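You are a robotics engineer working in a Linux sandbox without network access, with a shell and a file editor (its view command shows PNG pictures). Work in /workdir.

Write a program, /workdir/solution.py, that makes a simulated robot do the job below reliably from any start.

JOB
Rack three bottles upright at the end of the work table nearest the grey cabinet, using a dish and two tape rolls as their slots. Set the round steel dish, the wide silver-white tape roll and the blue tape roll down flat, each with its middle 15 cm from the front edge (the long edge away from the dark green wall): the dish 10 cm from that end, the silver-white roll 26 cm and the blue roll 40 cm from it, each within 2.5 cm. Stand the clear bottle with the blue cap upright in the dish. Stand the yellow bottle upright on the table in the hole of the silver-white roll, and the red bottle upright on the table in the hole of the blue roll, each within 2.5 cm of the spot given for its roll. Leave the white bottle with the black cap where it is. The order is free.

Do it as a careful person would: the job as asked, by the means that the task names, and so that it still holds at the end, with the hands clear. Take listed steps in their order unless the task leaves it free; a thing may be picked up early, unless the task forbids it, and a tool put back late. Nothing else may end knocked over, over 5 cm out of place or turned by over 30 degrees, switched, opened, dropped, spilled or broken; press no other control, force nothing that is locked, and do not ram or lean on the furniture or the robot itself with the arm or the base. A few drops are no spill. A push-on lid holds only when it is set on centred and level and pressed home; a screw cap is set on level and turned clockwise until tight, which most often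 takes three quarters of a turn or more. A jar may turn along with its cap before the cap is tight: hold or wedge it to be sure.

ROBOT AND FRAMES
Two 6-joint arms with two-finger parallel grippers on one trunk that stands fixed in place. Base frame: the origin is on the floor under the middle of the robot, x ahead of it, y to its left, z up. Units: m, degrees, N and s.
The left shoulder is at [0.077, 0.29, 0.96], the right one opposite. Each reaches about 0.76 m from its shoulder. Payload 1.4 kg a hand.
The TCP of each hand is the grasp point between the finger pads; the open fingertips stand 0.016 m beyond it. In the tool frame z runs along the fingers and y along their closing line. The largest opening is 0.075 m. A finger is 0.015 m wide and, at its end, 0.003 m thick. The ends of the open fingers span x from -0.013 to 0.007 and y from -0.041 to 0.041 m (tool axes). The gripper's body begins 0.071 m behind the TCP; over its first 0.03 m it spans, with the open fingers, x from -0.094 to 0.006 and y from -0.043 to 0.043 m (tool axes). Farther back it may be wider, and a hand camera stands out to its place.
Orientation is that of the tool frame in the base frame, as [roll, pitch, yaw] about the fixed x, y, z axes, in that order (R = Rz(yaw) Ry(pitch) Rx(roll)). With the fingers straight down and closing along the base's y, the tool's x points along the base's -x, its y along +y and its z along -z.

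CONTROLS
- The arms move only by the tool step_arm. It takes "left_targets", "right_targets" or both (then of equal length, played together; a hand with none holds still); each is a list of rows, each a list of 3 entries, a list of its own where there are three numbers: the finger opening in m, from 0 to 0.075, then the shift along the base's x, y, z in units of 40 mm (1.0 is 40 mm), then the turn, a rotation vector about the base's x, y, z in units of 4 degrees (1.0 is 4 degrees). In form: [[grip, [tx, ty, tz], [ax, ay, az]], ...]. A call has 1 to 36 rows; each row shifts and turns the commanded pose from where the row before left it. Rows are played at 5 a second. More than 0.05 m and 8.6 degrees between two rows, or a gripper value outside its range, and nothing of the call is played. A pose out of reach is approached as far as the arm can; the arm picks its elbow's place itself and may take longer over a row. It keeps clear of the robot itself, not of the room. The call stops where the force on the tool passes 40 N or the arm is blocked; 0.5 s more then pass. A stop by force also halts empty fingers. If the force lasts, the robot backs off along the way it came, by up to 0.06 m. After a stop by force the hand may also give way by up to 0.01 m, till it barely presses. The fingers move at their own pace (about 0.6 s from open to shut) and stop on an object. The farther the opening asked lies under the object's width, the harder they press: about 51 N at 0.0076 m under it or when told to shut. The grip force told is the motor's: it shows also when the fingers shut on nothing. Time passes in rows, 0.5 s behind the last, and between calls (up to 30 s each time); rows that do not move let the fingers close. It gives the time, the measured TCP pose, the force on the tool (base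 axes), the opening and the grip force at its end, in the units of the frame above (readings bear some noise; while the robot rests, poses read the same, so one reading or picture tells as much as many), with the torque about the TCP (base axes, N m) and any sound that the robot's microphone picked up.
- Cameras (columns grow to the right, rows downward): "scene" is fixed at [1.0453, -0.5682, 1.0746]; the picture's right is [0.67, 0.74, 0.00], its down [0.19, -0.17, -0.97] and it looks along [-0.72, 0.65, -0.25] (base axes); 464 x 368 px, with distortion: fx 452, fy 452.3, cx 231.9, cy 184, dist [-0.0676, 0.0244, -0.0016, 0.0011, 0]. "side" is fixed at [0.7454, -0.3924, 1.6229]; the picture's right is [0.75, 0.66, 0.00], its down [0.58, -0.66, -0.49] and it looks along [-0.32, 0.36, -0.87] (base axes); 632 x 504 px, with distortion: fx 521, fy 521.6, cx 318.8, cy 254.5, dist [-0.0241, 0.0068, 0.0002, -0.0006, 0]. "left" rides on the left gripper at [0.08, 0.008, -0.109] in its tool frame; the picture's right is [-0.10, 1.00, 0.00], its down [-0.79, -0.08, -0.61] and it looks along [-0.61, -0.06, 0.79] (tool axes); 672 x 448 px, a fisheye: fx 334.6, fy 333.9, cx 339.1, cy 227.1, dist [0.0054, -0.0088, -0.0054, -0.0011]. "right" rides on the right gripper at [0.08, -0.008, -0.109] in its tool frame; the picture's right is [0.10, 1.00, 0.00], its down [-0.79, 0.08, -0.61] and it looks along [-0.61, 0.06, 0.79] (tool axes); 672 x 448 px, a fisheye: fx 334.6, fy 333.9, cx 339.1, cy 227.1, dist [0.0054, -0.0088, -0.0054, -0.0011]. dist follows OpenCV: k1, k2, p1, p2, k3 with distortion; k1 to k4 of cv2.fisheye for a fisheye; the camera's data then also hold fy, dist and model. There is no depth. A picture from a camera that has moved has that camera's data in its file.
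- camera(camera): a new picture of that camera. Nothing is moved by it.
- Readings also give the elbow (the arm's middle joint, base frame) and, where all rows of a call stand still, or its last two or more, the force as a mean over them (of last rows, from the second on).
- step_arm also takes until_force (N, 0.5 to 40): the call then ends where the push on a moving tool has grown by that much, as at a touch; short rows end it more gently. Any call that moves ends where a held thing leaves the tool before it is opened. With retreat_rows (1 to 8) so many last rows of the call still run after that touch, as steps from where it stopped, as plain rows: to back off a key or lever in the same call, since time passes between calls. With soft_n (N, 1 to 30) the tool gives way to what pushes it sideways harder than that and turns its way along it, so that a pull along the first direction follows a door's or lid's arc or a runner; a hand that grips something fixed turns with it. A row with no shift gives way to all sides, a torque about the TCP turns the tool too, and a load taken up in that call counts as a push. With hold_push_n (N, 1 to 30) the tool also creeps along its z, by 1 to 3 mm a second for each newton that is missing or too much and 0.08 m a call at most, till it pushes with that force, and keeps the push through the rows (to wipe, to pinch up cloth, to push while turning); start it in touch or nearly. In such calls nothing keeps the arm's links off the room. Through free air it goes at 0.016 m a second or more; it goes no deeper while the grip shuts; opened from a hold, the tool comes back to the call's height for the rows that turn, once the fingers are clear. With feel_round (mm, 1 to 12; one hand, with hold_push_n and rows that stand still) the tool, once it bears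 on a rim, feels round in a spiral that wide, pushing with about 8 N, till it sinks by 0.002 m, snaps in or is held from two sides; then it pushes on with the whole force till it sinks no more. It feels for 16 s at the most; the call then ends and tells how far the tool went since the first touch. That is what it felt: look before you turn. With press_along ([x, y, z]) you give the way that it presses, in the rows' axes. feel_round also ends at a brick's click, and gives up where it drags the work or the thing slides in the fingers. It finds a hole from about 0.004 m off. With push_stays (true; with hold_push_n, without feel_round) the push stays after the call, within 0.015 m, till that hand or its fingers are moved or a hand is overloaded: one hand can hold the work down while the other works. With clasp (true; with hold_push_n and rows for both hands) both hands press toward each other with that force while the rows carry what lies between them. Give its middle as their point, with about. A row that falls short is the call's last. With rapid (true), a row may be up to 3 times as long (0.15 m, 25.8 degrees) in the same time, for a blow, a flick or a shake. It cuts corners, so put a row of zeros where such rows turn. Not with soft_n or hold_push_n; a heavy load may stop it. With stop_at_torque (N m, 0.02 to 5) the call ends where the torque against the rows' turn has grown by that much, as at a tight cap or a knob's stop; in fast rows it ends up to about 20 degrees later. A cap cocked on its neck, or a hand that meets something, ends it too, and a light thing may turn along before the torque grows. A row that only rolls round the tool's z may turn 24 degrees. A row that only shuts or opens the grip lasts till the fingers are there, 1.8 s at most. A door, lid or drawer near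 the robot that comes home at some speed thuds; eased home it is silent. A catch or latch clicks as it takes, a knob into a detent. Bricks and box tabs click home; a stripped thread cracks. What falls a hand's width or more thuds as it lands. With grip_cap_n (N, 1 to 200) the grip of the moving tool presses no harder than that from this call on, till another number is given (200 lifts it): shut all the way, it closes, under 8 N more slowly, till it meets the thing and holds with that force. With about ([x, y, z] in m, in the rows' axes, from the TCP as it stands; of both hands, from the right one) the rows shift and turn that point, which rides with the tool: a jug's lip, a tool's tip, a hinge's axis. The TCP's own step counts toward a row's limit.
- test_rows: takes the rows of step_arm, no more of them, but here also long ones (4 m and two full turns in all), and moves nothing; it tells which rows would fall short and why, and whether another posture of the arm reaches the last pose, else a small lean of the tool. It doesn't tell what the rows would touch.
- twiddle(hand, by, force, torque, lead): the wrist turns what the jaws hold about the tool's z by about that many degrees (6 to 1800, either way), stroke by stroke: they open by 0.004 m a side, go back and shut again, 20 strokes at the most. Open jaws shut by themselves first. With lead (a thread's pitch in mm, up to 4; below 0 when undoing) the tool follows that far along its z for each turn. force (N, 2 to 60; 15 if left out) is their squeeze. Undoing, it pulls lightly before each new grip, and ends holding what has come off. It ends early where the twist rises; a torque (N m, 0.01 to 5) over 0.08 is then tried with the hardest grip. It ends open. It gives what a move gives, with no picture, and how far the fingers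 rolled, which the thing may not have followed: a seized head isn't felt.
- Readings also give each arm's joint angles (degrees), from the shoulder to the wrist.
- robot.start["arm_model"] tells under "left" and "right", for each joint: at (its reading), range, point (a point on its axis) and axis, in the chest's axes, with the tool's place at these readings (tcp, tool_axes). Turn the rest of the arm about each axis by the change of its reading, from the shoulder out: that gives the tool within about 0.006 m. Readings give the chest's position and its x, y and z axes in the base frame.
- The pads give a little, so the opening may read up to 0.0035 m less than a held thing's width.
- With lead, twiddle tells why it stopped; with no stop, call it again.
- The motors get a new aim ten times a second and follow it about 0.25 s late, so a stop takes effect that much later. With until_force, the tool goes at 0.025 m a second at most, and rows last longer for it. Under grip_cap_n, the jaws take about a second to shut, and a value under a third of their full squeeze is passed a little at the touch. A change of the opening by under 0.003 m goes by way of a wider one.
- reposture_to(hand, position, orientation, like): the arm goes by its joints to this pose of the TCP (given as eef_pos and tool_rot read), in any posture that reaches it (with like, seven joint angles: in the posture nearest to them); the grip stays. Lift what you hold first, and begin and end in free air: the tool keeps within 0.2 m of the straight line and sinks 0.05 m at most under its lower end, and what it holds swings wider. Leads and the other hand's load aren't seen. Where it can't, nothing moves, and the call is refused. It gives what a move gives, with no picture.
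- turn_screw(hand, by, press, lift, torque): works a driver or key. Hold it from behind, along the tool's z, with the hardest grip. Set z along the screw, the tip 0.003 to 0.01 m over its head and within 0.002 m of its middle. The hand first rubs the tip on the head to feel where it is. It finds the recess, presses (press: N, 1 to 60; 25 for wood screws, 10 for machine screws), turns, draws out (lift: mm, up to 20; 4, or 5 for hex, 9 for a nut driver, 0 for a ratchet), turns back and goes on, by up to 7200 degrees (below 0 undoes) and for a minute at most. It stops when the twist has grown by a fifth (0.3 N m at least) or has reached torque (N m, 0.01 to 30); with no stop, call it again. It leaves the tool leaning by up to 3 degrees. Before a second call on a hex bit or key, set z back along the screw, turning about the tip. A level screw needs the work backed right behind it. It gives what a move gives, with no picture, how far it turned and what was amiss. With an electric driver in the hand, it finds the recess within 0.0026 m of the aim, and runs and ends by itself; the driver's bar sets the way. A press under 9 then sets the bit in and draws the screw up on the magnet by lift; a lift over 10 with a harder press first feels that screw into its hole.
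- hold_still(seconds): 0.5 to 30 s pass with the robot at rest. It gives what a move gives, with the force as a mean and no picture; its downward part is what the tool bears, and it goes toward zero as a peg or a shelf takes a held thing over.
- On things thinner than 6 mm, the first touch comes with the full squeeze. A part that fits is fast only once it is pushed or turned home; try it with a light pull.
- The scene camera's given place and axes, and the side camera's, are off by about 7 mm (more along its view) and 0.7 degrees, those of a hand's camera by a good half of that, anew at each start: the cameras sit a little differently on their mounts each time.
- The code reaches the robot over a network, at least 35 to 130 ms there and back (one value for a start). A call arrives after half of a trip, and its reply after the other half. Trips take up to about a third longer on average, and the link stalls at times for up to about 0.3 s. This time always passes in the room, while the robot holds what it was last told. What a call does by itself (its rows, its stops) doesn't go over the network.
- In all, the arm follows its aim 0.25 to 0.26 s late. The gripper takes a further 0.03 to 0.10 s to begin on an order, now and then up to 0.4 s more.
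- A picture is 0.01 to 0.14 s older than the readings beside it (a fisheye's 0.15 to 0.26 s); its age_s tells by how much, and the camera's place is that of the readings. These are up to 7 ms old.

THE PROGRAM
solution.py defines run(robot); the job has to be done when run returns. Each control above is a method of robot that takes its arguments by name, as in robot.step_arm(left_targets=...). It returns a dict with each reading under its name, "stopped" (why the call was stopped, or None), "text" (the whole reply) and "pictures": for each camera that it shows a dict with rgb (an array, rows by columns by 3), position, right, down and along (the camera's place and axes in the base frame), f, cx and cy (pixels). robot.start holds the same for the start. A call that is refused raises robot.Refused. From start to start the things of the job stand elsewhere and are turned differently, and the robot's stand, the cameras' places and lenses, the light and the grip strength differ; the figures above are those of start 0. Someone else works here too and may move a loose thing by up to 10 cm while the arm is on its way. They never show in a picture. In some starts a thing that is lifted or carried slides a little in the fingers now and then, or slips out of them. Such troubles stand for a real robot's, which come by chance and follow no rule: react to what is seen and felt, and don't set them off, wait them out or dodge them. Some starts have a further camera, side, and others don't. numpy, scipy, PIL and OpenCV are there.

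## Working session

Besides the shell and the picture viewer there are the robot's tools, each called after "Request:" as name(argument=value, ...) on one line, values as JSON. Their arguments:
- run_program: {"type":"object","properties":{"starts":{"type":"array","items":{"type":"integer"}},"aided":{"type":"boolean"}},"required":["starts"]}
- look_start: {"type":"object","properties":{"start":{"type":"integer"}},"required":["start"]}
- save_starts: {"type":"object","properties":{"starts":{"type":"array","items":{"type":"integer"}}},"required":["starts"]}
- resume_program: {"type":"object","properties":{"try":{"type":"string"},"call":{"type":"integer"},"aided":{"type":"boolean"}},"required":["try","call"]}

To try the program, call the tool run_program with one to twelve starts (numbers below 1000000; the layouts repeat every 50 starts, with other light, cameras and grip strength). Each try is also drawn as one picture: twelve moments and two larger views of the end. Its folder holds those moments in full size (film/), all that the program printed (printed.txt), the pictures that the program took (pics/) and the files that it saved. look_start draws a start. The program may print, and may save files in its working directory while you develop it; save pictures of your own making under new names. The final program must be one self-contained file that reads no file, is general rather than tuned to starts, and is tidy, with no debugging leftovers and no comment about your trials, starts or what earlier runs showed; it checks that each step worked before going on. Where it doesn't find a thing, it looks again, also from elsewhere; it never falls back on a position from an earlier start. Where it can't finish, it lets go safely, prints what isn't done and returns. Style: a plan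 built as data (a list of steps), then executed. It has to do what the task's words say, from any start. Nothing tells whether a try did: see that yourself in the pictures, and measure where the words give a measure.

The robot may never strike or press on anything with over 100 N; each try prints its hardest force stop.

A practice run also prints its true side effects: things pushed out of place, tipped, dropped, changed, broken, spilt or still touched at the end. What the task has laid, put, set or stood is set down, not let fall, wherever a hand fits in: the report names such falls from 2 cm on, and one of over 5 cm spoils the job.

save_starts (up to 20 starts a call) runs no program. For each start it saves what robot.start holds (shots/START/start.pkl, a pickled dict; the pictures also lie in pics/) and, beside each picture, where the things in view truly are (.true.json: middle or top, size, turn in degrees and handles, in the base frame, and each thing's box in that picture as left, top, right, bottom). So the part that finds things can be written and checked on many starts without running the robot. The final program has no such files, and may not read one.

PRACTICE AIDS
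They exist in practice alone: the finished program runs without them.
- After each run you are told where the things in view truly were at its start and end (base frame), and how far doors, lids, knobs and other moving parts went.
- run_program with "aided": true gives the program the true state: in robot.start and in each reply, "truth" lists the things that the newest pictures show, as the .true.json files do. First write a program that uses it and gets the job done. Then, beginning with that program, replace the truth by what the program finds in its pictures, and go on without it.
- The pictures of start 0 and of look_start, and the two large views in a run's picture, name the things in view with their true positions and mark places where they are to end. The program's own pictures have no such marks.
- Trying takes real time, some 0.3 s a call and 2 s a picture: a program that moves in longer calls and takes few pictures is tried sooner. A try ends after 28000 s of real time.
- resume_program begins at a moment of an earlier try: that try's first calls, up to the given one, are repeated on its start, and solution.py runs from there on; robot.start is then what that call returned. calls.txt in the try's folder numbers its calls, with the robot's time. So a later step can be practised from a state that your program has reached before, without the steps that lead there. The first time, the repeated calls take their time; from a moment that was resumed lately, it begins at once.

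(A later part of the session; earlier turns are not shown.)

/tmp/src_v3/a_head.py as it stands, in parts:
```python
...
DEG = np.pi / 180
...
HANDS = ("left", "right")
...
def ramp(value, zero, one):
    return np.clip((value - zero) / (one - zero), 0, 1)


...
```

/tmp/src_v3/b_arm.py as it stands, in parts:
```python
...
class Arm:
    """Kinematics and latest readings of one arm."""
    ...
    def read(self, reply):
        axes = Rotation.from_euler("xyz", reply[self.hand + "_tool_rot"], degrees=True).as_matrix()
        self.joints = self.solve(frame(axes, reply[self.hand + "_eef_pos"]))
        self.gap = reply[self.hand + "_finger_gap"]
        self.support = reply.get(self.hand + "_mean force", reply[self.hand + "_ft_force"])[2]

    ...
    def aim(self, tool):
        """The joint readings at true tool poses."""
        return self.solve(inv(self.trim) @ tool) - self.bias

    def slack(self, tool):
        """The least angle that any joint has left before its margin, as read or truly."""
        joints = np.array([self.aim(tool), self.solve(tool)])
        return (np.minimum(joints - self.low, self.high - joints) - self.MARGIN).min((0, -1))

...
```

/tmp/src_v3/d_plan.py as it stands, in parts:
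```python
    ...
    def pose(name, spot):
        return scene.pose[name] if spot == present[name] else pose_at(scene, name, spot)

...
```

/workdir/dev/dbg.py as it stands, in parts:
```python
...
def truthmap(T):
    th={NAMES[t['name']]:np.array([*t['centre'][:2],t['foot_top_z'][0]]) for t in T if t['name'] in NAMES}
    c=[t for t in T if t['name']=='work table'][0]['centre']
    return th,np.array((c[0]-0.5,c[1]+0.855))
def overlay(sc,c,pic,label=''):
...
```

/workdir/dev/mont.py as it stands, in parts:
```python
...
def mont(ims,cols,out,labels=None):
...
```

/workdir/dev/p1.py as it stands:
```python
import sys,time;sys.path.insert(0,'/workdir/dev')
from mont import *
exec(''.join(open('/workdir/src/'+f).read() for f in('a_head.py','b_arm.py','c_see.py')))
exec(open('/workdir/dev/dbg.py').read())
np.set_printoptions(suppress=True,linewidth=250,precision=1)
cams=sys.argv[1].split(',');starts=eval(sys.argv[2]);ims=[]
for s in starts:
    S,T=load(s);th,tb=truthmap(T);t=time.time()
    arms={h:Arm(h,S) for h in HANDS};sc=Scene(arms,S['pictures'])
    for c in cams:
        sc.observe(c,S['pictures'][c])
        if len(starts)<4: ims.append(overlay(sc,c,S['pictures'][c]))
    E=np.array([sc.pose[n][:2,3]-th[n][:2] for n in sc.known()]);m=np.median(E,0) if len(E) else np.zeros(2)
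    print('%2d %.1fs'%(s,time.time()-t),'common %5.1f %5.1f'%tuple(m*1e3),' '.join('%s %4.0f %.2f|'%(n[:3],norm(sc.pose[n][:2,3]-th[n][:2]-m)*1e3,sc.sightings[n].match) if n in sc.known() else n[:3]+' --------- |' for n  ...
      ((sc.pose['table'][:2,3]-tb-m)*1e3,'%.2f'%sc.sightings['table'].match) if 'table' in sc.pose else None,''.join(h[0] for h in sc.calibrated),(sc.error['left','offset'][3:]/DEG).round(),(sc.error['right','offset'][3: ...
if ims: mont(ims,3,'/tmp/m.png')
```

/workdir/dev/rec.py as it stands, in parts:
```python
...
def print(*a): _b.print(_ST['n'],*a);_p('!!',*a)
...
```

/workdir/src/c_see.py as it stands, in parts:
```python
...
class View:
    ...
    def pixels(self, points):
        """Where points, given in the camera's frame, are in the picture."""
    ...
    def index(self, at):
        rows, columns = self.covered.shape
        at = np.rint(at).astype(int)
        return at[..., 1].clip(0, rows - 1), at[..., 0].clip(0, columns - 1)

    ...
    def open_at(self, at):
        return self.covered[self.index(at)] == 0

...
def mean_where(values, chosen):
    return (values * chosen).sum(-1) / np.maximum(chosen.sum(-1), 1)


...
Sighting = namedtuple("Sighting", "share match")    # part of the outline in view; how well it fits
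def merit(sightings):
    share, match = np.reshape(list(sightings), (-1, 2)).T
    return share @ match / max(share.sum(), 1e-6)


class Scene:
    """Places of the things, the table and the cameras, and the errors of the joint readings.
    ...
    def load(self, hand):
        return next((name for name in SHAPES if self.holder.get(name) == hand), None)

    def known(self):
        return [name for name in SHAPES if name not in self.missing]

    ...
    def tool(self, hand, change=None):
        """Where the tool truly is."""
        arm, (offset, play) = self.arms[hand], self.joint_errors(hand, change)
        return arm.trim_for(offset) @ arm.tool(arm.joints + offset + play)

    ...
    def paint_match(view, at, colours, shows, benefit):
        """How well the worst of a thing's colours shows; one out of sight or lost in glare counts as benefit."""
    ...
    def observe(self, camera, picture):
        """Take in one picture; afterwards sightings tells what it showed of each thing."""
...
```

View /tmp/m.png

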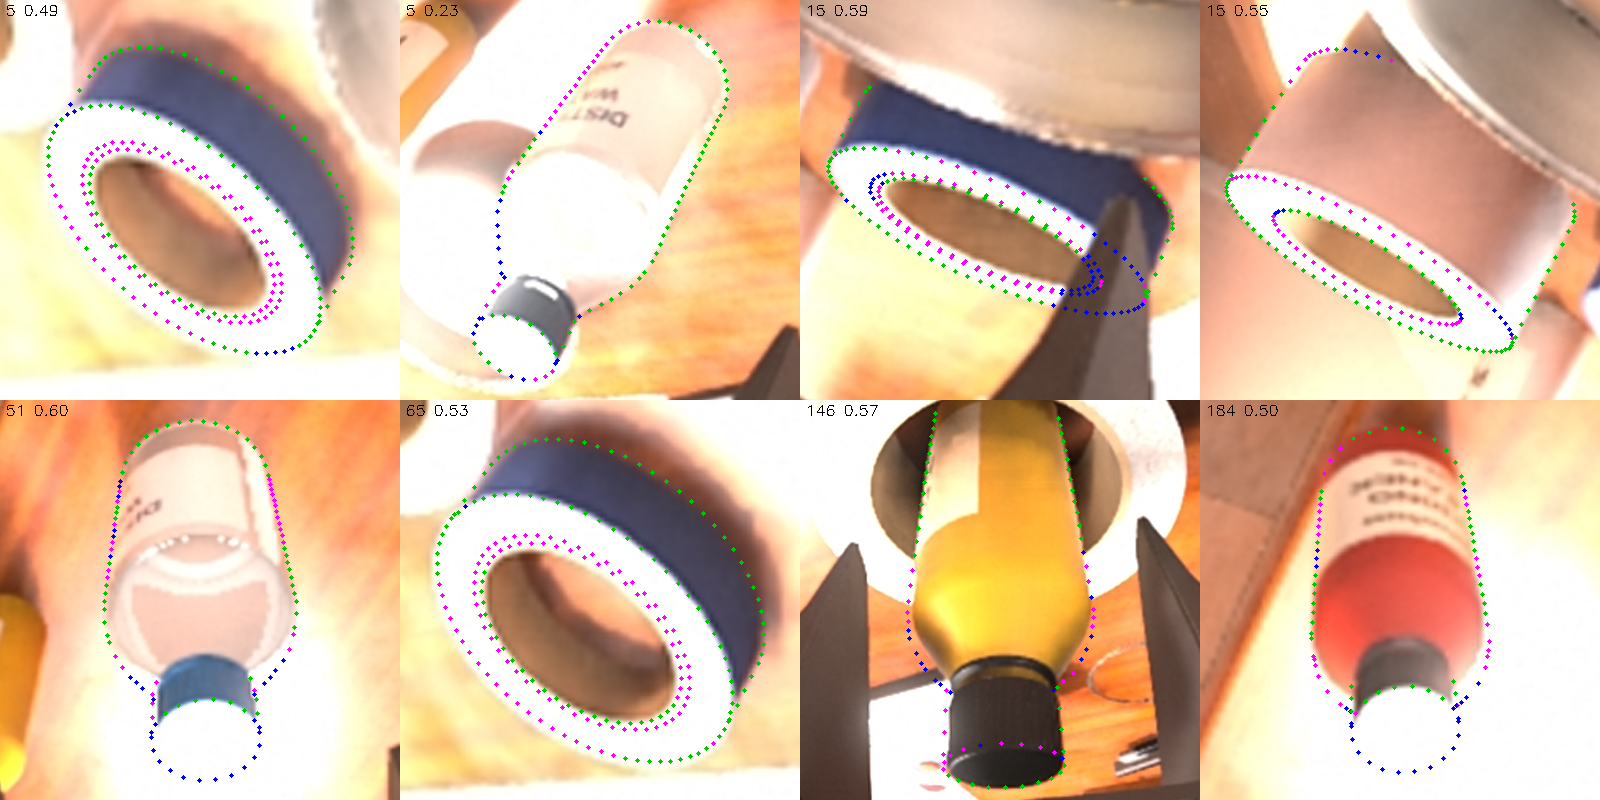

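```bash
cd /workdir && cat > dev/sub.py <<'E'
def sub(f,a,b):
    f='/workdir/src/'+{'a':'a_head','b':'b_arm','c':'c_see','d':'d_plan','e':'e_do'}[f]+'.py'
    s=open(f).read();assert s.count(a)==1,(f,a,s.count(a));open(f,'w').write(s.replace(a,b))
E
cd dev; python3 - <<'E'
from sub import sub
sub('c',"""        self.burnt = cv2.erode(rgb.min(-1), np.ones((3, 3))) > 245
""","""        self.burnt = rgb.min(-1) > 230
""")
sub('c',"""        free = view.open_at(at) & ~view.burnt[view.index(at)]
        if free.sum() < 12:""","""        free = view.open_at(at)
        if free.sum() < 12:""")
sub('c',"""        match = ((abs(offset) < allowed) & (clear > 0.3)).mean()
        at = view.pixels(spots)
        return Sighting(free.sum() / count, match * self.paint_match(view, at, colours, view.open_at(at), 1.0))
""","""        hits = (abs(offset) < allowed) & (clear > 0.3)
        telling = hits | ~view.burnt[view.index(at[free])]
        at = view.pixels(spots)
        paint = self.paint_match(view, at, colours, view.open_at(at), 1.0)
        return Sighting(telling.sum() / count, mean_where(hits, telling) * paint)
""")
sub('b',"""        low, high = self.low + self.MARGIN / 2, self.high - self.MARGIN / 2
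""","""        low, high = self.low + 0.85 * self.MARGIN, self.high - self.MARGIN / 2
""")
sub('b','''    def reach(self, tool):''','''    def misreading(self, tool):
        """How far the reading lies from true tool poses; where that is very far, the robot deems the arm blocked."""
        return norm((self.tool(self.aim(tool)) - tool)[..., :3, 3], axis=-1)

    def reach(self, tool):''')
sub('d',"""    return np.where(slack[0] > 0, cramp + twist, np.inf)
""","""    misread = ramp(arm.misreading(tools), 0.028, 0.042)
    return np.where((slack[0] > 0) & (misread < 1), cramp + twist + 2 * misread, np.inf)
""")
E
cd ..; export OMP_NUM_THREADS=1; python3 dev/replay.py 011_start31 "range(0,224)" | grep -E "left|MISS" | sed 's/ e=[-0-9,?]*//g' | cut -c1-200 | head -20 &
python3 dev/p1.py scene,left,right "range(36)" | cut -c1-200; wait
```

```text
0 left 1.0s blu 0.6/0.89 | yel 0.7/0.63 | red 0.9/0.70 | cle 1.0/0.98 | whi 0.3/0.68 | sil 0.7/0.85 | dis 0.3/0.83 | tab 0.68
5 left 1.0s blu 0.6/0.88 | yel 0.8/0.79 | red 0.5/0.64 | cle 0.6/0.33 | sil 0.2/0.69 | dis 0.3/0.65 | tab 0.83
13 left 0.3s blu 0.7/0.91 | yel 0.5/0.81 | red 0.8/0.68 | whi 1.0/0.76 | sil 0.8/0.88 | dis 0.8/1.00 | tab 1.00
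15 left 0.3s blu 0.4/0.91 | red 0.5/0.66 | whi 0.6/0.62 | sil 0.5/0.91 | dis 0.7/0.86 | tab 0.00
17 left 0.3s blu 0.1/0.83 | red 0.3/0.68 | whi 0.4/0.87 | sil 0.4/0.95 | dis 0.8/0.77 | tab 0.00
22 left 0.3s blu 0.2/0.92 | red 0.3/0.63 | whi 0.4/0.82 | sil 0.3/0.95 | dis* 0.6/0.83 tilt 1/2 | tab 0.00
25 left 0.4s dis* 0.7/0.85 tilt 2/2 | tab 1.00
28 left 0.2s dis* 0.7/0.87 tilt 0/0 | tab 0.98
35 left 0.2s dis 0.9/0.89 | tab 1.00
37 left 0.2s dis 0.7/0.90 | tab 0.99
39 left 0.4s blu 0.2/0.91 | yel 0.6/0.69 | red 0.8/0.74 | cle 0.9/0.86 | whi 0.9/0.70 | sil 0.6/0.85 | dis 0.6/0.93 | tab 0.72
43 left 0.4s blu 0.5/0.88 | yel 0.8/0.84 | red 0.5/0.65 | cle 0.7/0.95 | sil 0.2/0.78 | dis 1.0/0.89 | tab 0.83
51 left 0.4s blu 0.6/0.89 | yel 0.7/0.84 | red 0.3/0.70 | cle 0.7/0.67 | sil 0.1/0.38 | dis 0.2/1.00 | tab 1.00
55 left 0.4s blu 0.6/0.84 | yel 0.9/0.78 | red 0.5/0.68 | cle 0.8/0.83 | sil 0.3/0.84 | dis 1.0/0.89 | tab 0.86
63 left 0.4s blu 0.5/0.89 | yel 0.7/0.77 | red 0.7/0.79 | cle 0.9/0.95 | whi 0.6/0.64 | sil 0.6/0.88 | dis 1.0/0.96 | tab 0.87
65 left 0.4s blu 0.6/0.93 | yel 0.7/0.83 | red 0.8/0.83 | cle 0.9/0.95 | whi 0.2/0.93 | sil 0.3/0.86 | dis 1.0/0.95 | tab 0.94
67 left 0.4s blu 0.5/0.95 | yel 0.8/0.79 | red 0.5/0.74 | cle 0.9/0.93 | sil 0.3/0.86 | dis 1.0/0.93 | tab 1.00
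72 left 0.4s blu 0.5/0.96 | yel 0.7/0.88 | red 0.6/0.81 | cle* 0.7/0.94 tilt 1/2 | sil 0.3/0.80 | dis 1.0/0.94 | tab 0.95
74 left 0.3s blu 0.3/0.72 | cle* 0.7/0.90 tilt 2/2 | dis 0.5/0.96 | tab 1.00
76 left 0.3s blu 0.1/0.64 | cle* 0.7/0.86 tilt 0/1 | dis 0.6/0.98 | tab 1.00
 0 5.0s common  -0.6  -1.2 blu    0 0.82| yel    3 0.00| red    0 0.78| cle    2 1.00| whi    2 0.82| sil    1 0.96| dis    1 0.86| (array([-0.3, -2. ]), '0.31') lr [-0.  1. -1.] [ 4.  1. -2.]
 1 4.6s common  -0.4  -2.4 blu    1 0.00| yel    1 0.84| red    1 0.79| cle    1 0.00| whi    0 0.79| sil    0 0.99| dis    1 0.85| (array([ 0.9, -3. ]), '0.86') lr [-0.  1. -0.] [-3. -1.  2.]
 2 4.7s common  -0.9  -1.7 blu    0 0.80| yel    1 0.94| red    0 0.85| cle    1 0.96| whi    0 0.83| sil    1 0.95| dis    0 0.91| (array([ 2.7, -2.6]), '0.84') lr [-2.  2. -0.] [2. 1. 1.]
 3 5.3s common   2.0  -1.2 blu    1 0.96| yel    1 0.89| red    0 0.92| cle    2 0.91| whi    2 0.84| sil    1 0.96| dis    1 0.88| (array([-2.2, -2. ]), '0.88') lr [2. 1. 0.] [-3. -2. -1.]
 4 5.6s common  -1.1  -2.0 blu    0 0.93| yel    1 0.84| red    0 0.82| cle    1 0.96| whi    1 0.75| sil    0 0.98| dis    0 0.88| (array([-0.7, -2.7]), '0.92') lr [2. 0. 2.] [-3. -1.  1.]
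 5 4.8s common  -0.9  -2.0 blu    0 0.00| yel    0 0.68| red    0 0.73| cle    0 1.00| whi    0 0.84| sil    1 0.99| dis    1 0.90| (array([ 1. , -2.7]), '0.91') lr [ 2. -1.  2.] [-2. -1.  0.]
 6 5.1s common   0.6  -0.8 blu    0 0.98| yel    0 0.88| red    0 0.87| cle    1 0.95| whi    0 0.82| sil    0 0.98| dis    0 0.85| (array([ 0.1, -3.1]), '0.89') lr [-1.  2. -2.] [ 2.  0. -2.]
 7 4.6s common  -3.2  -1.6 blu    1 0.00| yel    0 0.82| red    1 0.72| cle    0 0.00| whi    1 1.00| sil    1 0.97| dis    1 0.97| (array([ 0.5, -2.4]), '0.82') lr [ 2. -1.  2.] [-1.  1. -1.]
 8 4.8s common   2.9   0.5 blu    1 0.89| yel    1 0.88| red    0 0.86| cle    1 0.94| whi    1 0.87| sil    0 0.92| dis    0 0.89| (array([-1.2, -1.6]), '0.69') lr [-3. -1. -1.] [ 1.  2. -1.]
 9 4.4s common  -2.9  -1.6 blu    1 0.00| yel    1 0.82| red    0 0.64| cle    2 0.00| whi    1 0.85| sil    1 0.99| dis    0 0.93| (array([-2. ,  0.3]), '0.90') r [ 1. -0. -3.] [-3. -0. -2.]
10 4.0s common   0.2  -1.2 blu    0 0.00| yel    1 0.70| red    0 0.74| cle    0 0.93| whi    0 0.90| sil    1 0.98| dis    0 0.97| (array([ 0.7, -1. ]), '0.89') lr [ 2. -0.  1.] [3. 1. 0.]
11 5.2s common  -1.5   0.1 blu    1 1.00| yel    1 0.45| red    0 0.73| cle    0 1.00| whi    1 1.00| sil    0 0.98| dis    1 0.83| (array([ 0.5, -0.6]), '0.89') lr [-2. -0.  2.] [ 2. -0.  1.]
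12 3.9s common  -0.9  -1.6 blu    1 0.97| yel    0 0.89| red    0 0.84| cle    1 0.98| whi    1 0.80| sil    1 0.96| dis    1 0.85| (array([ 3. , -0.9]), '0.89') lr [ 2. -1. -1.] [0. 0. 2.]
13 4.4s common  -1.2  -0.9 blu    2 0.75| yel    1 0.88| red    1 0.82| cle    3 0.98| whi    2 0.85| sil    0 0.97| dis    1 0.94| (array([4.9, 0.4]), '0.87') lr [-2. -1. -1.] [ 1.  1. -2.]
14 4.8s common  -0.6  -1.6 blu    1 0.81| yel    0 0.85| red    0 0.73| cle    0 1.00| whi    0 1.00| sil    0 0.96| dis    1 0.78| (array([ 0.7, -0.4]), '0.88') lr [-4. -1. -2.] [-2. -1.  1.]
15 4.3s common  -1.2  -1.4 blu    0 0.00| yel    0 0.68| red    1 0.82| cle    1 1.00| whi    2 0.83| sil    1 0.96| dis    0 0.94| (array([-1.5, -1.9]), '0.87') lr [-1. -1. -1.] [-1.  1. -1.]
16 4.0s common  -0.1  -0.6 blu    1 1.00| yel    1 1.00| red    0 0.71| cle    0 0.95| whi    1 0.61| sil    1 0.93| dis    1 0.73| (array([ 1.2, -1.4]), '0.91') lr [ 2. -1. -1.] [4. 0. 2.]
17 4.5s common  -1.4   0.2 blu    1 0.00| yel    1 0.78| red    0 0.74| cle    1 1.00| whi    1 1.00| sil    0 0.98| dis    0 0.97| (array([-1.8, -1.9]), '0.91') lr [-5.  1.  1.] [-1.  1.  3.]
18 3.9s common  -4.5  -1.4 blu    1 0.93| yel    1 0.88| red    0 0.80| cle    2 0.96| whi    1 0.80| sil    0 0.97| dis    1 0.86| (array([ 2.9, -1.8]), '0.87') lr [-0. -1.  2.] [ 1. -0.  5.]
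19 4.4s common  -3.3   0.4 blu    1 0.00| yel    0 0.78| red    1 0.80| cle    0 1.00| whi    0 0.82| sil    1 0.97| dis    1 0.95| (array([ 0.4, -2.5]), '0.88') lr [-2. -1.  4.] [ 1. -0. -2.]
20 3.8s common  -0.2  -2.8 blu    0 0.00| yel    1 0.84| red    0 0.80| cle    1 0.00| whi    1 0.93| sil    0 0.98| dis    0 0.93| (array([-0.9, -1.1]), '0.89') lr [ 1. -2.  3.] [ 2. -1. -0.]
21 3.8s common  -2.6  -1.8 blu    1 0.85| yel    1 0.85| red    1 0.67| cle    1 0.00| whi    1 0.00| sil    0 0.98| dis    1 0.90| (array([ 2.6, -1.4]), '0.90') lr [-2.  1. -4.] [0. 1. 2.]
22 4.7s common  -0.9  -0.4 blu    0 0.94| yel    0 0.76| red    0 0.78| cle    0 0.95| whi    0 0.73| sil    0 0.94| dis    0 1.00| (array([ 0.1, -2.1]), '0.90') lr [ 3.  0. -0.] [1. 1. 3.]
23 4.5s common  -0.8  -3.0 blu    1 0.00| yel    0 0.71| red    0 0.79| cle    0 0.00| whi    1 0.81| sil    1 0.99| dis    1 0.95| (array([ 1.3, -2.8]), '0.87') lr [ 1.  2. -1.] [-2. -2.  1.]
24 4.6s common   0.5   0.9 blu    0 0.99| yel    0 0.83| red    0 0.84| cle    0 0.97| whi    1 0.80| sil    0 0.97| dis    0 0.88| (array([ 0.1, -2.6]), '0.91') lr [ 3. -1.  1.] [1. 2. 1.]
25 5.0s common   0.4   0.2 blu    1 0.00| yel    2 0.74| red    1 0.75| cle    2 0.00| whi    2 0.90| sil    1 0.99| dis    1 0.95| (array([ 4.1, -1.1]), '0.90') lr [1. 0. 6.] [-1.  0.  3.]
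26 4.3s common  -1.2  -1.4 blu    1 0.78| yel    0 0.58| red    1 0.77| cle    1 1.00| whi    0 0.95| sil    1 0.99| dis    0 0.85| (array([ 0. , -1.6]), '0.89') lr [ 2. -0.  1.] [-0. -1. -2.]
27 4.8s common  -3.5  -2.4 blu    1 0.00| yel    1 0.65| red    1 0.75| cle    1 1.00| whi    1 1.00| sil    1 1.00| dis    1 0.98| (array([ 3. , -1.5]), '0.90') lr [-2. -0.  1.] [ 1.  1. -1.]
28 4.4s common   0.6   0.1 blu    1 0.93| yel    0 0.95| red    0 0.75| cle    2 0.83| whi    2 0.83| sil    0 0.94| dis    1 0.85| (array([-1.6, -2.4]), '0.87') lr [ 1.  1. -2.] [10. -2. -2.]
29 4.2s common  -3.2   0.3 blu    1 0.00| yel    0 0.89| red    0 0.85| cle    1 0.93| whi    1 0.85| sil    1 0.97| dis    0 0.88| (array([ 0. , -2.1]), '0.85') lr [2. 0. 1.] [-0. -1. -1.]
30 4.7s common   3.0   0.8 blu    1 0.95| yel    1 0.82| red    0 0.87| cle    2 0.96| whi    2 0.85| sil    1 0.89| dis    0 0.89| (array([-2.8, -2.3]), '0.77') lr [-1.  1.  1.] [ 1. -1. -2.]
31 4.2s common  -2.1  -0.5 blu    1 0.84| yel    1 0.57| red    1 0.68| cle    1 1.00| whi    0 0.98| sil    1 0.95| dis    1 0.84| (array([ 0.9, -2.1]), '0.81') lr [1. 0. 1.] [-1. -1. -2.]
32 4.1s common   1.2  -1.0 blu    1 0.98| yel    0 0.87| red    0 0.84| cle    0 0.98| whi    0 0.79| sil    0 0.94| dis    0 0.90| (array([ 2.4, -1.2]), '0.69') lr [ 1.  2. -3.] [-1.  0.  0.]
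33 4.7s common   0.1  -2.6 blu    1 0.00| yel    1 0.67| red    0 0.80| cle    2 1.00| whi    2 0.85| sil    1 1.00| dis    1 0.93| (array([ 4. , -0.8]), '0.91') lr [-4. -1.  2.] [-2. -1. -4.]
34 4.8s common   2.6  -0.1 blu    1 0.96| yel    1 0.84| red    0 0.82| cle    3 0.95| whi    2 0.76| sil    1 0.93| dis    1 0.93| (array([-3.5, -3.6]), '0.91') lr [ 3.  2. -2.] [-1.  1. -1.]
35 4.7s common   1.1  -2.7 blu    1 0.00| yel    0 0.63| red    0 0.81| cle    1 0.95| whi    1 0.84| sil    0 0.97| dis    0 0.85| (array([ 0.2, -0.4]), '0.92') lr [ 2. -0. -2.] [-3. -1. -3.]
```

Request:
save_starts(starts=[50,51,52,53,54,55,56,57,58,59,60,61,62,63,64,65,66,67,68,69])

```text
shots/50: start.pkl, pics/000_scene.true.json, pics/000_right.true.json, pics/000_left.true.json, pics/000_side.true.json
shots/51: start.pkl, pics/000_scene.true.json, pics/000_right.true.json, pics/000_left.true.json, pics/000_side.true.json
shots/52: start.pkl, pics/000_scene.true.json, pics/000_right.true.json, pics/000_left.true.json, pics/000_side.true.json
shots/53: start.pkl, pics/000_scene.true.json, pics/000_right.true.json, pics/000_left.true.json, pics/000_side.true.json
shots/54: start.pkl, pics/000_scene.true.json, pics/000_right.true.json, pics/000_left.true.json, pics/000_side.true.json
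shots/55: start.pkl, pics/000_scene.true.json, pics/000_right.true.json, pics/000_left.true.json, pics/000_side.true.json
shots/56: start.pkl, pics/000_scene.true.json, pics/000_right.true.json, pics/000_left.true.json, pics/000_side.true.json
shots/57: start.pkl, pics/000_scene.true.json, pics/000_right.true.json, pics/000_left.true.json, pics/000_side.true.json
shots/58: start.pkl, pics/000_scene.true.json, pics/000_right.true.json, pics/000_left.true.json, pics/000_side.true.json
shots/59: start.pkl, pics/000_scene.true.json, pics/000_right.true.json, pics/000_left.true.json, pics/000_side.true.json
shots/60: start.pkl, pics/000_scene.true.json, pics/000_right.true.json, pics/000_left.true.json, pics/000_side.true.json
shots/61: start.pkl, pics/000_scene.true.json, pics/000_right.true.json, pics/000_left.true.json, pics/000_side.true.json
shots/62: start.pkl, pics/000_scene.true.json, pics/000_right.true.json, pics/000_left.true.json, pics/000_side.true.json
shots/63: start.pkl, pics/000_scene.true.json, pics/000_right.true.json, pics/000_left.true.json, pics/000_side.true.json
shots/64: start.pkl, pics/000_scene.true.json, pics/000_right.true.json, pics/000_left.true.json, pics/000_side.true.json
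shots/65: start.pkl, pics/000_scene.true.json, pics/000_right.true.json, pics/000_left.true.json, pics/000_side.true.json
shots/66: start.pkl, pics/000_scene.true.json, pics/000_right.true.json, pics/000_left.true.json, pics/000_side.true.json
shots/67: start.pkl, pics/000_scene.true.json, pics/000_right.true.json, pics/000_left.true.json, pics/000_side.true.json
shots/68: start.pkl, pics/000_scene.true.json, pics/000_right.true.json, pics/000_left.true.json, pics/000_side.true.json
shots/69: start.pkl, pics/000_scene.true.json, pics/000_right.true.json, pics/000_left.true.json, pics/000_side.true.json
```

Request:
save_starts(starts=[70,71,72,73,74,75,76,77,78,79,80,81,82,83,84,85,100,101,102,103])

```text
shots/70: start.pkl, pics/000_scene.true.json, pics/000_right.true.json, pics/000_left.true.json, pics/000_side.true.json
shots/71: start.pkl, pics/000_scene.true.json, pics/000_right.true.json, pics/000_left.true.json, pics/000_side.true.json
shots/72: start.pkl, pics/000_scene.true.json, pics/000_right.true.json, pics/000_left.true.json, pics/000_side.true.json
shots/73: start.pkl, pics/000_scene.true.json, pics/000_right.true.json, pics/000_left.true.json, pics/000_side.true.json
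shots/74: start.pkl, pics/000_scene.true.json, pics/000_right.true.json, pics/000_left.true.json, pics/000_side.true.json
shots/75: start.pkl, pics/000_scene.true.json, pics/000_right.true.json, pics/000_left.true.json, pics/000_side.true.json
shots/76: start.pkl, pics/000_scene.true.json, pics/000_right.true.json, pics/000_left.true.json, pics/000_side.true.json
shots/77: start.pkl, pics/000_scene.true.json, pics/000_right.true.json, pics/000_left.true.json, pics/000_side.true.json
shots/78: start.pkl, pics/000_scene.true.json, pics/000_right.true.json, pics/000_left.true.json, pics/000_side.true.json
shots/79: start.pkl, pics/000_scene.true.json, pics/000_right.true.json, pics/000_left.true.json, pics/000_side.true.json
shots/80: start.pkl, pics/000_scene.true.json, pics/000_right.true.json, pics/000_left.true.json, pics/000_side.true.json
shots/81: start.pkl, pics/000_scene.true.json, pics/000_right.true.json, pics/000_left.true.json, pics/000_side.true.json
shots/82: start.pkl, pics/000_scene.true.json, pics/000_right.true.json, pics/000_left.true.json, pics/000_side.true.json
shots/83: start.pkl, pics/000_scene.true.json, pics/000_right.true.json, pics/000_left.true.json, pics/000_side.true.json
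shots/84: start.pkl, pics/000_scene.true.json, pics/000_right.true.json, pics/000_left.true.json, pics/000_side.true.json
shots/85: start.pkl, pics/000_scene.true.json, pics/000_right.true.json, pics/000_left.true.json, pics/000_side.true.json
shots/100: start.pkl, pics/000_scene.true.json, pics/000_right.true.json, pics/000_left.true.json, pics/000_side.true.json
shots/101: start.pkl, pics/000_scene.true.json, pics/000_right.true.json, pics/000_left.true.json, pics/000_side.true.json
shots/102: start.pkl, pics/000_scene.true.json, pics/000_right.true.json, pics/000_left.true.json, pics/000_side.true.json
shots/103: start.pkl, pics/000_scene.true.json, pics/000_right.true.json, pics/000_left.true.json, pics/000_side.true.json
```

Request:
save_starts(starts=[104,105,106,107,108,109,110,111,112,113,114,115,116,117,118,119,120,121,122,123])

```text
shots/104: start.pkl, pics/000_scene.true.json, pics/000_right.true.json, pics/000_left.true.json, pics/000_side.true.json
shots/105: start.pkl, pics/000_scene.true.json, pics/000_right.true.json, pics/000_left.true.json, pics/000_side.true.json
shots/106: start.pkl, pics/000_scene.true.json, pics/000_right.true.json, pics/000_left.true.json, pics/000_side.true.json
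shots/107: start.pkl, pics/000_scene.true.json, pics/000_right.true.json, pics/000_left.true.json, pics/000_side.true.json
shots/108: start.pkl, pics/000_scene.true.json, pics/000_right.true.json, pics/000_left.true.json, pics/000_side.true.json
shots/109: start.pkl, pics/000_scene.true.json, pics/000_right.true.json, pics/000_left.true.json, pics/000_side.true.json
shots/110: start.pkl, pics/000_scene.true.json, pics/000_right.true.json, pics/000_left.true.json, pics/000_side.true.json
shots/111: start.pkl, pics/000_scene.true.json, pics/000_right.true.json, pics/000_left.true.json, pics/000_side.true.json
shots/112: start.pkl, pics/000_scene.true.json, pics/000_right.true.json, pics/000_left.true.json, pics/000_side.true.json
shots/113: start.pkl, pics/000_scene.true.json, pics/000_right.true.json, pics/000_left.true.json, pics/000_side.true.json
shots/114: start.pkl, pics/000_scene.true.json, pics/000_right.true.json, pics/000_left.true.json, pics/000_side.true.json
shots/115: start.pkl, pics/000_scene.true.json, pics/000_right.true.json, pics/000_left.true.json, pics/000_side.true.json
shots/116: start.pkl, pics/000_scene.true.json, pics/000_right.true.json, pics/000_left.true.json, pics/000_side.true.json
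shots/117: start.pkl, pics/000_scene.true.json, pics/000_right.true.json, pics/000_left.true.json, pics/000_side.true.json
shots/118: start.pkl, pics/000_scene.true.json, pics/000_right.true.json, pics/000_left.true.json, pics/000_side.true.json
shots/119: start.pkl, pics/000_scene.true.json, pics/000_right.true.json, pics/000_left.true.json, pics/000_side.true.json
shots/120: start.pkl, pics/000_scene.true.json, pics/000_right.true.json, pics/000_left.true.json, pics/000_side.true.json
shots/121: start.pkl, pics/000_scene.true.json, pics/000_right.true.json, pics/000_left.true.json, pics/000_side.true.json
shots/122: start.pkl, pics/000_scene.true.json, pics/000_right.true.json, pics/000_left.true.json, pics/000_side.true.json
shots/123: start.pkl, pics/000_scene.true.json, pics/000_right.true.json, pics/000_left.true.json, pics/000_side.true.json
```

Request:
save_starts(starts=[124,125,126,127,128,129,130,131,132,133,134,135,150,151,152,153,154,155,156,157])

```text
shots/124: start.pkl, pics/000_scene.true.json, pics/000_right.true.json, pics/000_left.true.json, pics/000_side.true.json
shots/125: start.pkl, pics/000_scene.true.json, pics/000_right.true.json, pics/000_left.true.json, pics/000_side.true.json
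shots/126: start.pkl, pics/000_scene.true.json, pics/000_right.true.json, pics/000_left.true.json, pics/000_side.true.json
shots/127: start.pkl, pics/000_scene.true.json, pics/000_right.true.json, pics/000_left.true.json, pics/000_side.true.json
shots/128: start.pkl, pics/000_scene.true.json, pics/000_right.true.json, pics/000_left.true.json, pics/000_side.true.json
shots/129: start.pkl, pics/000_scene.true.json, pics/000_right.true.json, pics/000_left.true.json, pics/000_side.true.json
shots/130: start.pkl, pics/000_scene.true.json, pics/000_right.true.json, pics/000_left.true.json, pics/000_side.true.json
shots/131: start.pkl, pics/000_scene.true.json, pics/000_right.true.json, pics/000_left.true.json, pics/000_side.true.json
shots/132: start.pkl, pics/000_scene.true.json, pics/000_right.true.json, pics/000_left.true.json, pics/000_side.true.json
shots/133: start.pkl, pics/000_scene.true.json, pics/000_right.true.json, pics/000_left.true.json, pics/000_side.true.json
shots/134: start.pkl, pics/000_scene.true.json, pics/000_right.true.json, pics/000_left.true.json, pics/000_side.true.json
shots/135: start.pkl, pics/000_scene.true.json, pics/000_right.true.json, pics/000_left.true.json, pics/000_side.true.json
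shots/150: start.pkl, pics/000_scene.true.json, pics/000_right.true.json, pics/000_left.true.json, pics/000_side.true.json
shots/151: start.pkl, pics/000_scene.true.json, pics/000_right.true.json, pics/000_left.true.json, pics/000_side.true.json
shots/152: start.pkl, pics/000_scene.true.json, pics/000_right.true.json, pics/000_left.true.json, pics/000_side.true.json
shots/153: start.pkl, pics/000_scene.true.json, pics/000_right.true.json, pics/000_left.true.json, pics/000_side.true.json
shots/154: start.pkl, pics/000_scene.true.json, pics/000_right.true.json, pics/000_left.true.json, pics/000_side.true.json
shots/155: start.pkl, pics/000_scene.true.json, pics/000_right.true.json, pics/000_left.true.json, pics/000_side.true.json
shots/156: start.pkl, pics/000_scene.true.json, pics/000_right.true.json, pics/000_left.true.json, pics/000_side.true.json
shots/157: start.pkl, pics/000_scene.true.json, pics/000_right.true.json, pics/000_left.true.json, pics/000_side.true.json
```

```bash
cd /workdir && cat > dev/p4.py <<'E'
# start-picture check, prints only what is remarkable
import sys,time;sys.path.insert(0,'/workdir/dev')
from mont import *
exec(''.join(open('/workdir/src/'+f).read() for f in('a_head.py','b_arm.py','c_see.py')))
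exec(open('/workdir/dev/dbg.py').read())
np.set_printoptions(suppress=True,linewidth=250,precision=1)
NEW=[*range(50,86),*range(100,136),*range(150,158)];ALL=[*range(36)]+NEW
cams=sys.argv[1].split(',');starts=eval(sys.argv[2]);TE=[];OF=[]
for s in starts:
    S,T=load(s);th,tb=truthmap(T);t=time.time();odd=[]
    arms={h:Arm(h,S) for h in HANDS};sc=Scene(arms,S['pictures'])
    for c in cams:
        sc.observe(c,S['pictures'][c])
        m=merit(sc.sightings.values())
        if sc.missing: odd.append('%s miss %s'%(c,[n[:3] for n in sc.missing]))
        if m<0.68: odd.append('%s merit %.2f'%(c,m))
        w=[n[:3] for n in sc.known() if norm(sc.pose[n][:2,3]-th[n][:2])>0.07]
        if w: odd.append('%s wrong %s'%(c,w))
    E=np.array([sc.pose[n][:2,3]-th[n][:2] for n in sc.known()]);m=np.median(E,0) if len(E) else np.zeros(2)
    if len(E) and (norm(E-m,axis=1).max()>0.005 or norm(m)>0.008): odd.append('err %s %s'%(m*1e3,norm(E-m,axis=1)*1e3))
    if 'table' not in sc.pose: odd.append('no table')
    else:
        te=(sc.pose['table'][:2,3]-tb-m)*1e3;TE.append(te)
        if norm(te)>7: odd.append('table %s'%te)
    if len(sc.calibrated)<2: odd.append('cal %s'%sc.calibrated)
    for h in HANDS:
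        o=sc.error[h,'offset']/DEG;OF.append(o)
        if abs(o).max()>6: odd.append('%s off %s'%(h,o[3:]))
    if odd: print(s,'; '.join(odd),flush=True)
print('table bias',np.median(TE,0),np.std(TE,0),'offsets',np.std(OF,0))
E
export OMP_NUM_THREADS=1 OPENBLAS_NUM_THREADS=1; python3 dev/p4.py scene,left,right NEW > /tmp/o1.txt 2>&1 & python3 dev/p4.py scene,side,left,right NEW > /tmp/o2.txt 2>&1; wait; cat /tmp/o1.txt; echo; cat /tmp/o2.txt
```

```text
50 scene miss ['whi']; left miss ['whi']; table [-11.8  -2.9]
59 scene miss ['yel']; left miss ['yel']
64 scene miss ['dis']; left miss ['dis']; cal {'left'}
68 scene miss ['yel']
75 left off [0.5 0.4 6.3]
77 table [   1.6 -230.3]
78 right off [ 9.1 -1.7 -1.1]
106 right miss ['yel']
112 scene miss ['whi']; left miss ['whi']
113 scene miss ['whi']; left miss ['whi']
114 scene miss ['red']
117 scene miss ['yel']
125 scene miss ['whi']; left miss ['whi']; left off [0.7 0.6 6.2]
128 right off [ 9.3 -2.4 -1.7]
133 scene miss ['red']
153 table [-8.8 -2.6]
154 scene miss ['cle']
156 scene miss ['whi']; left miss ['whi']
table bias [ 0.7 -1.7] [ 2.6 25.4] offsets [0.1 0.1 0.1 2.3 1.1 2. ]

50 scene miss ['whi']; table [-12.2  -3.4]
59 scene miss ['yel']
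64 scene miss ['dis']; cal {'left'}
68 scene miss ['yel']
75 left off [0.4 0.4 6.7]
77 table [   1.1 -226. ]
78 left wrong ['dis']; right wrong ['dis']; err [-0.7 -2.4] [  0.4   0.6   0.7   0.1   0.3   0.1 469.1]; right off [ 9.1 -1.7 -1.1]
79 table [-12.6  -1.3]
112 scene miss ['whi']
113 scene miss ['whi']
114 scene miss ['red']
117 scene miss ['yel']; side miss ['yel']
125 scene miss ['whi']; left off [0.4 0.5 6.5]
128 right off [ 9.2 -2.4 -1.7]
133 scene miss ['red']
153 table [-7.7 -2.4]
154 scene miss ['cle']
156 scene miss ['whi']
table bias [ 0.7 -1.8] [ 2.5 24.9] offsets [0.1 0.1 0.1 2.3 1.1 2. ]
```

```bash
cd /workdir && cat > dev/p5.py <<'E'
import sys,time;sys.path.insert(0,'/workdir/dev')
from mont import *
exec(''.join(open('/workdir/src/'+f).read() for f in('a_head.py','b_arm.py','c_see.py')))
exec(open('/workdir/dev/dbg.py').read())
ims=[]
for s,w in eval(sys.argv[2]):
    S,T=load(s);arms={h:Arm(h,S) for h in HANDS};sc=Scene(arms,S['pictures'])
    for c in sys.argv[1].split(','):
        sc.observe(c,S['pictures'][c])
        if c==w: ims.append(overlay(sc,c,S['pictures'][c],'%d %s'%(s,c)));break
mont(ims,3,'/tmp/m.png')
E
export OMP_NUM_THREADS=1 OPENBLAS_NUM_THREADS=1; python3 dev/p5.py scene,side,left,right "[(77,'left'),(78,'left'),(50,'left'),(79,'left'),(64,'right'),(117,'side')]"
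```

```text
(no output)
```

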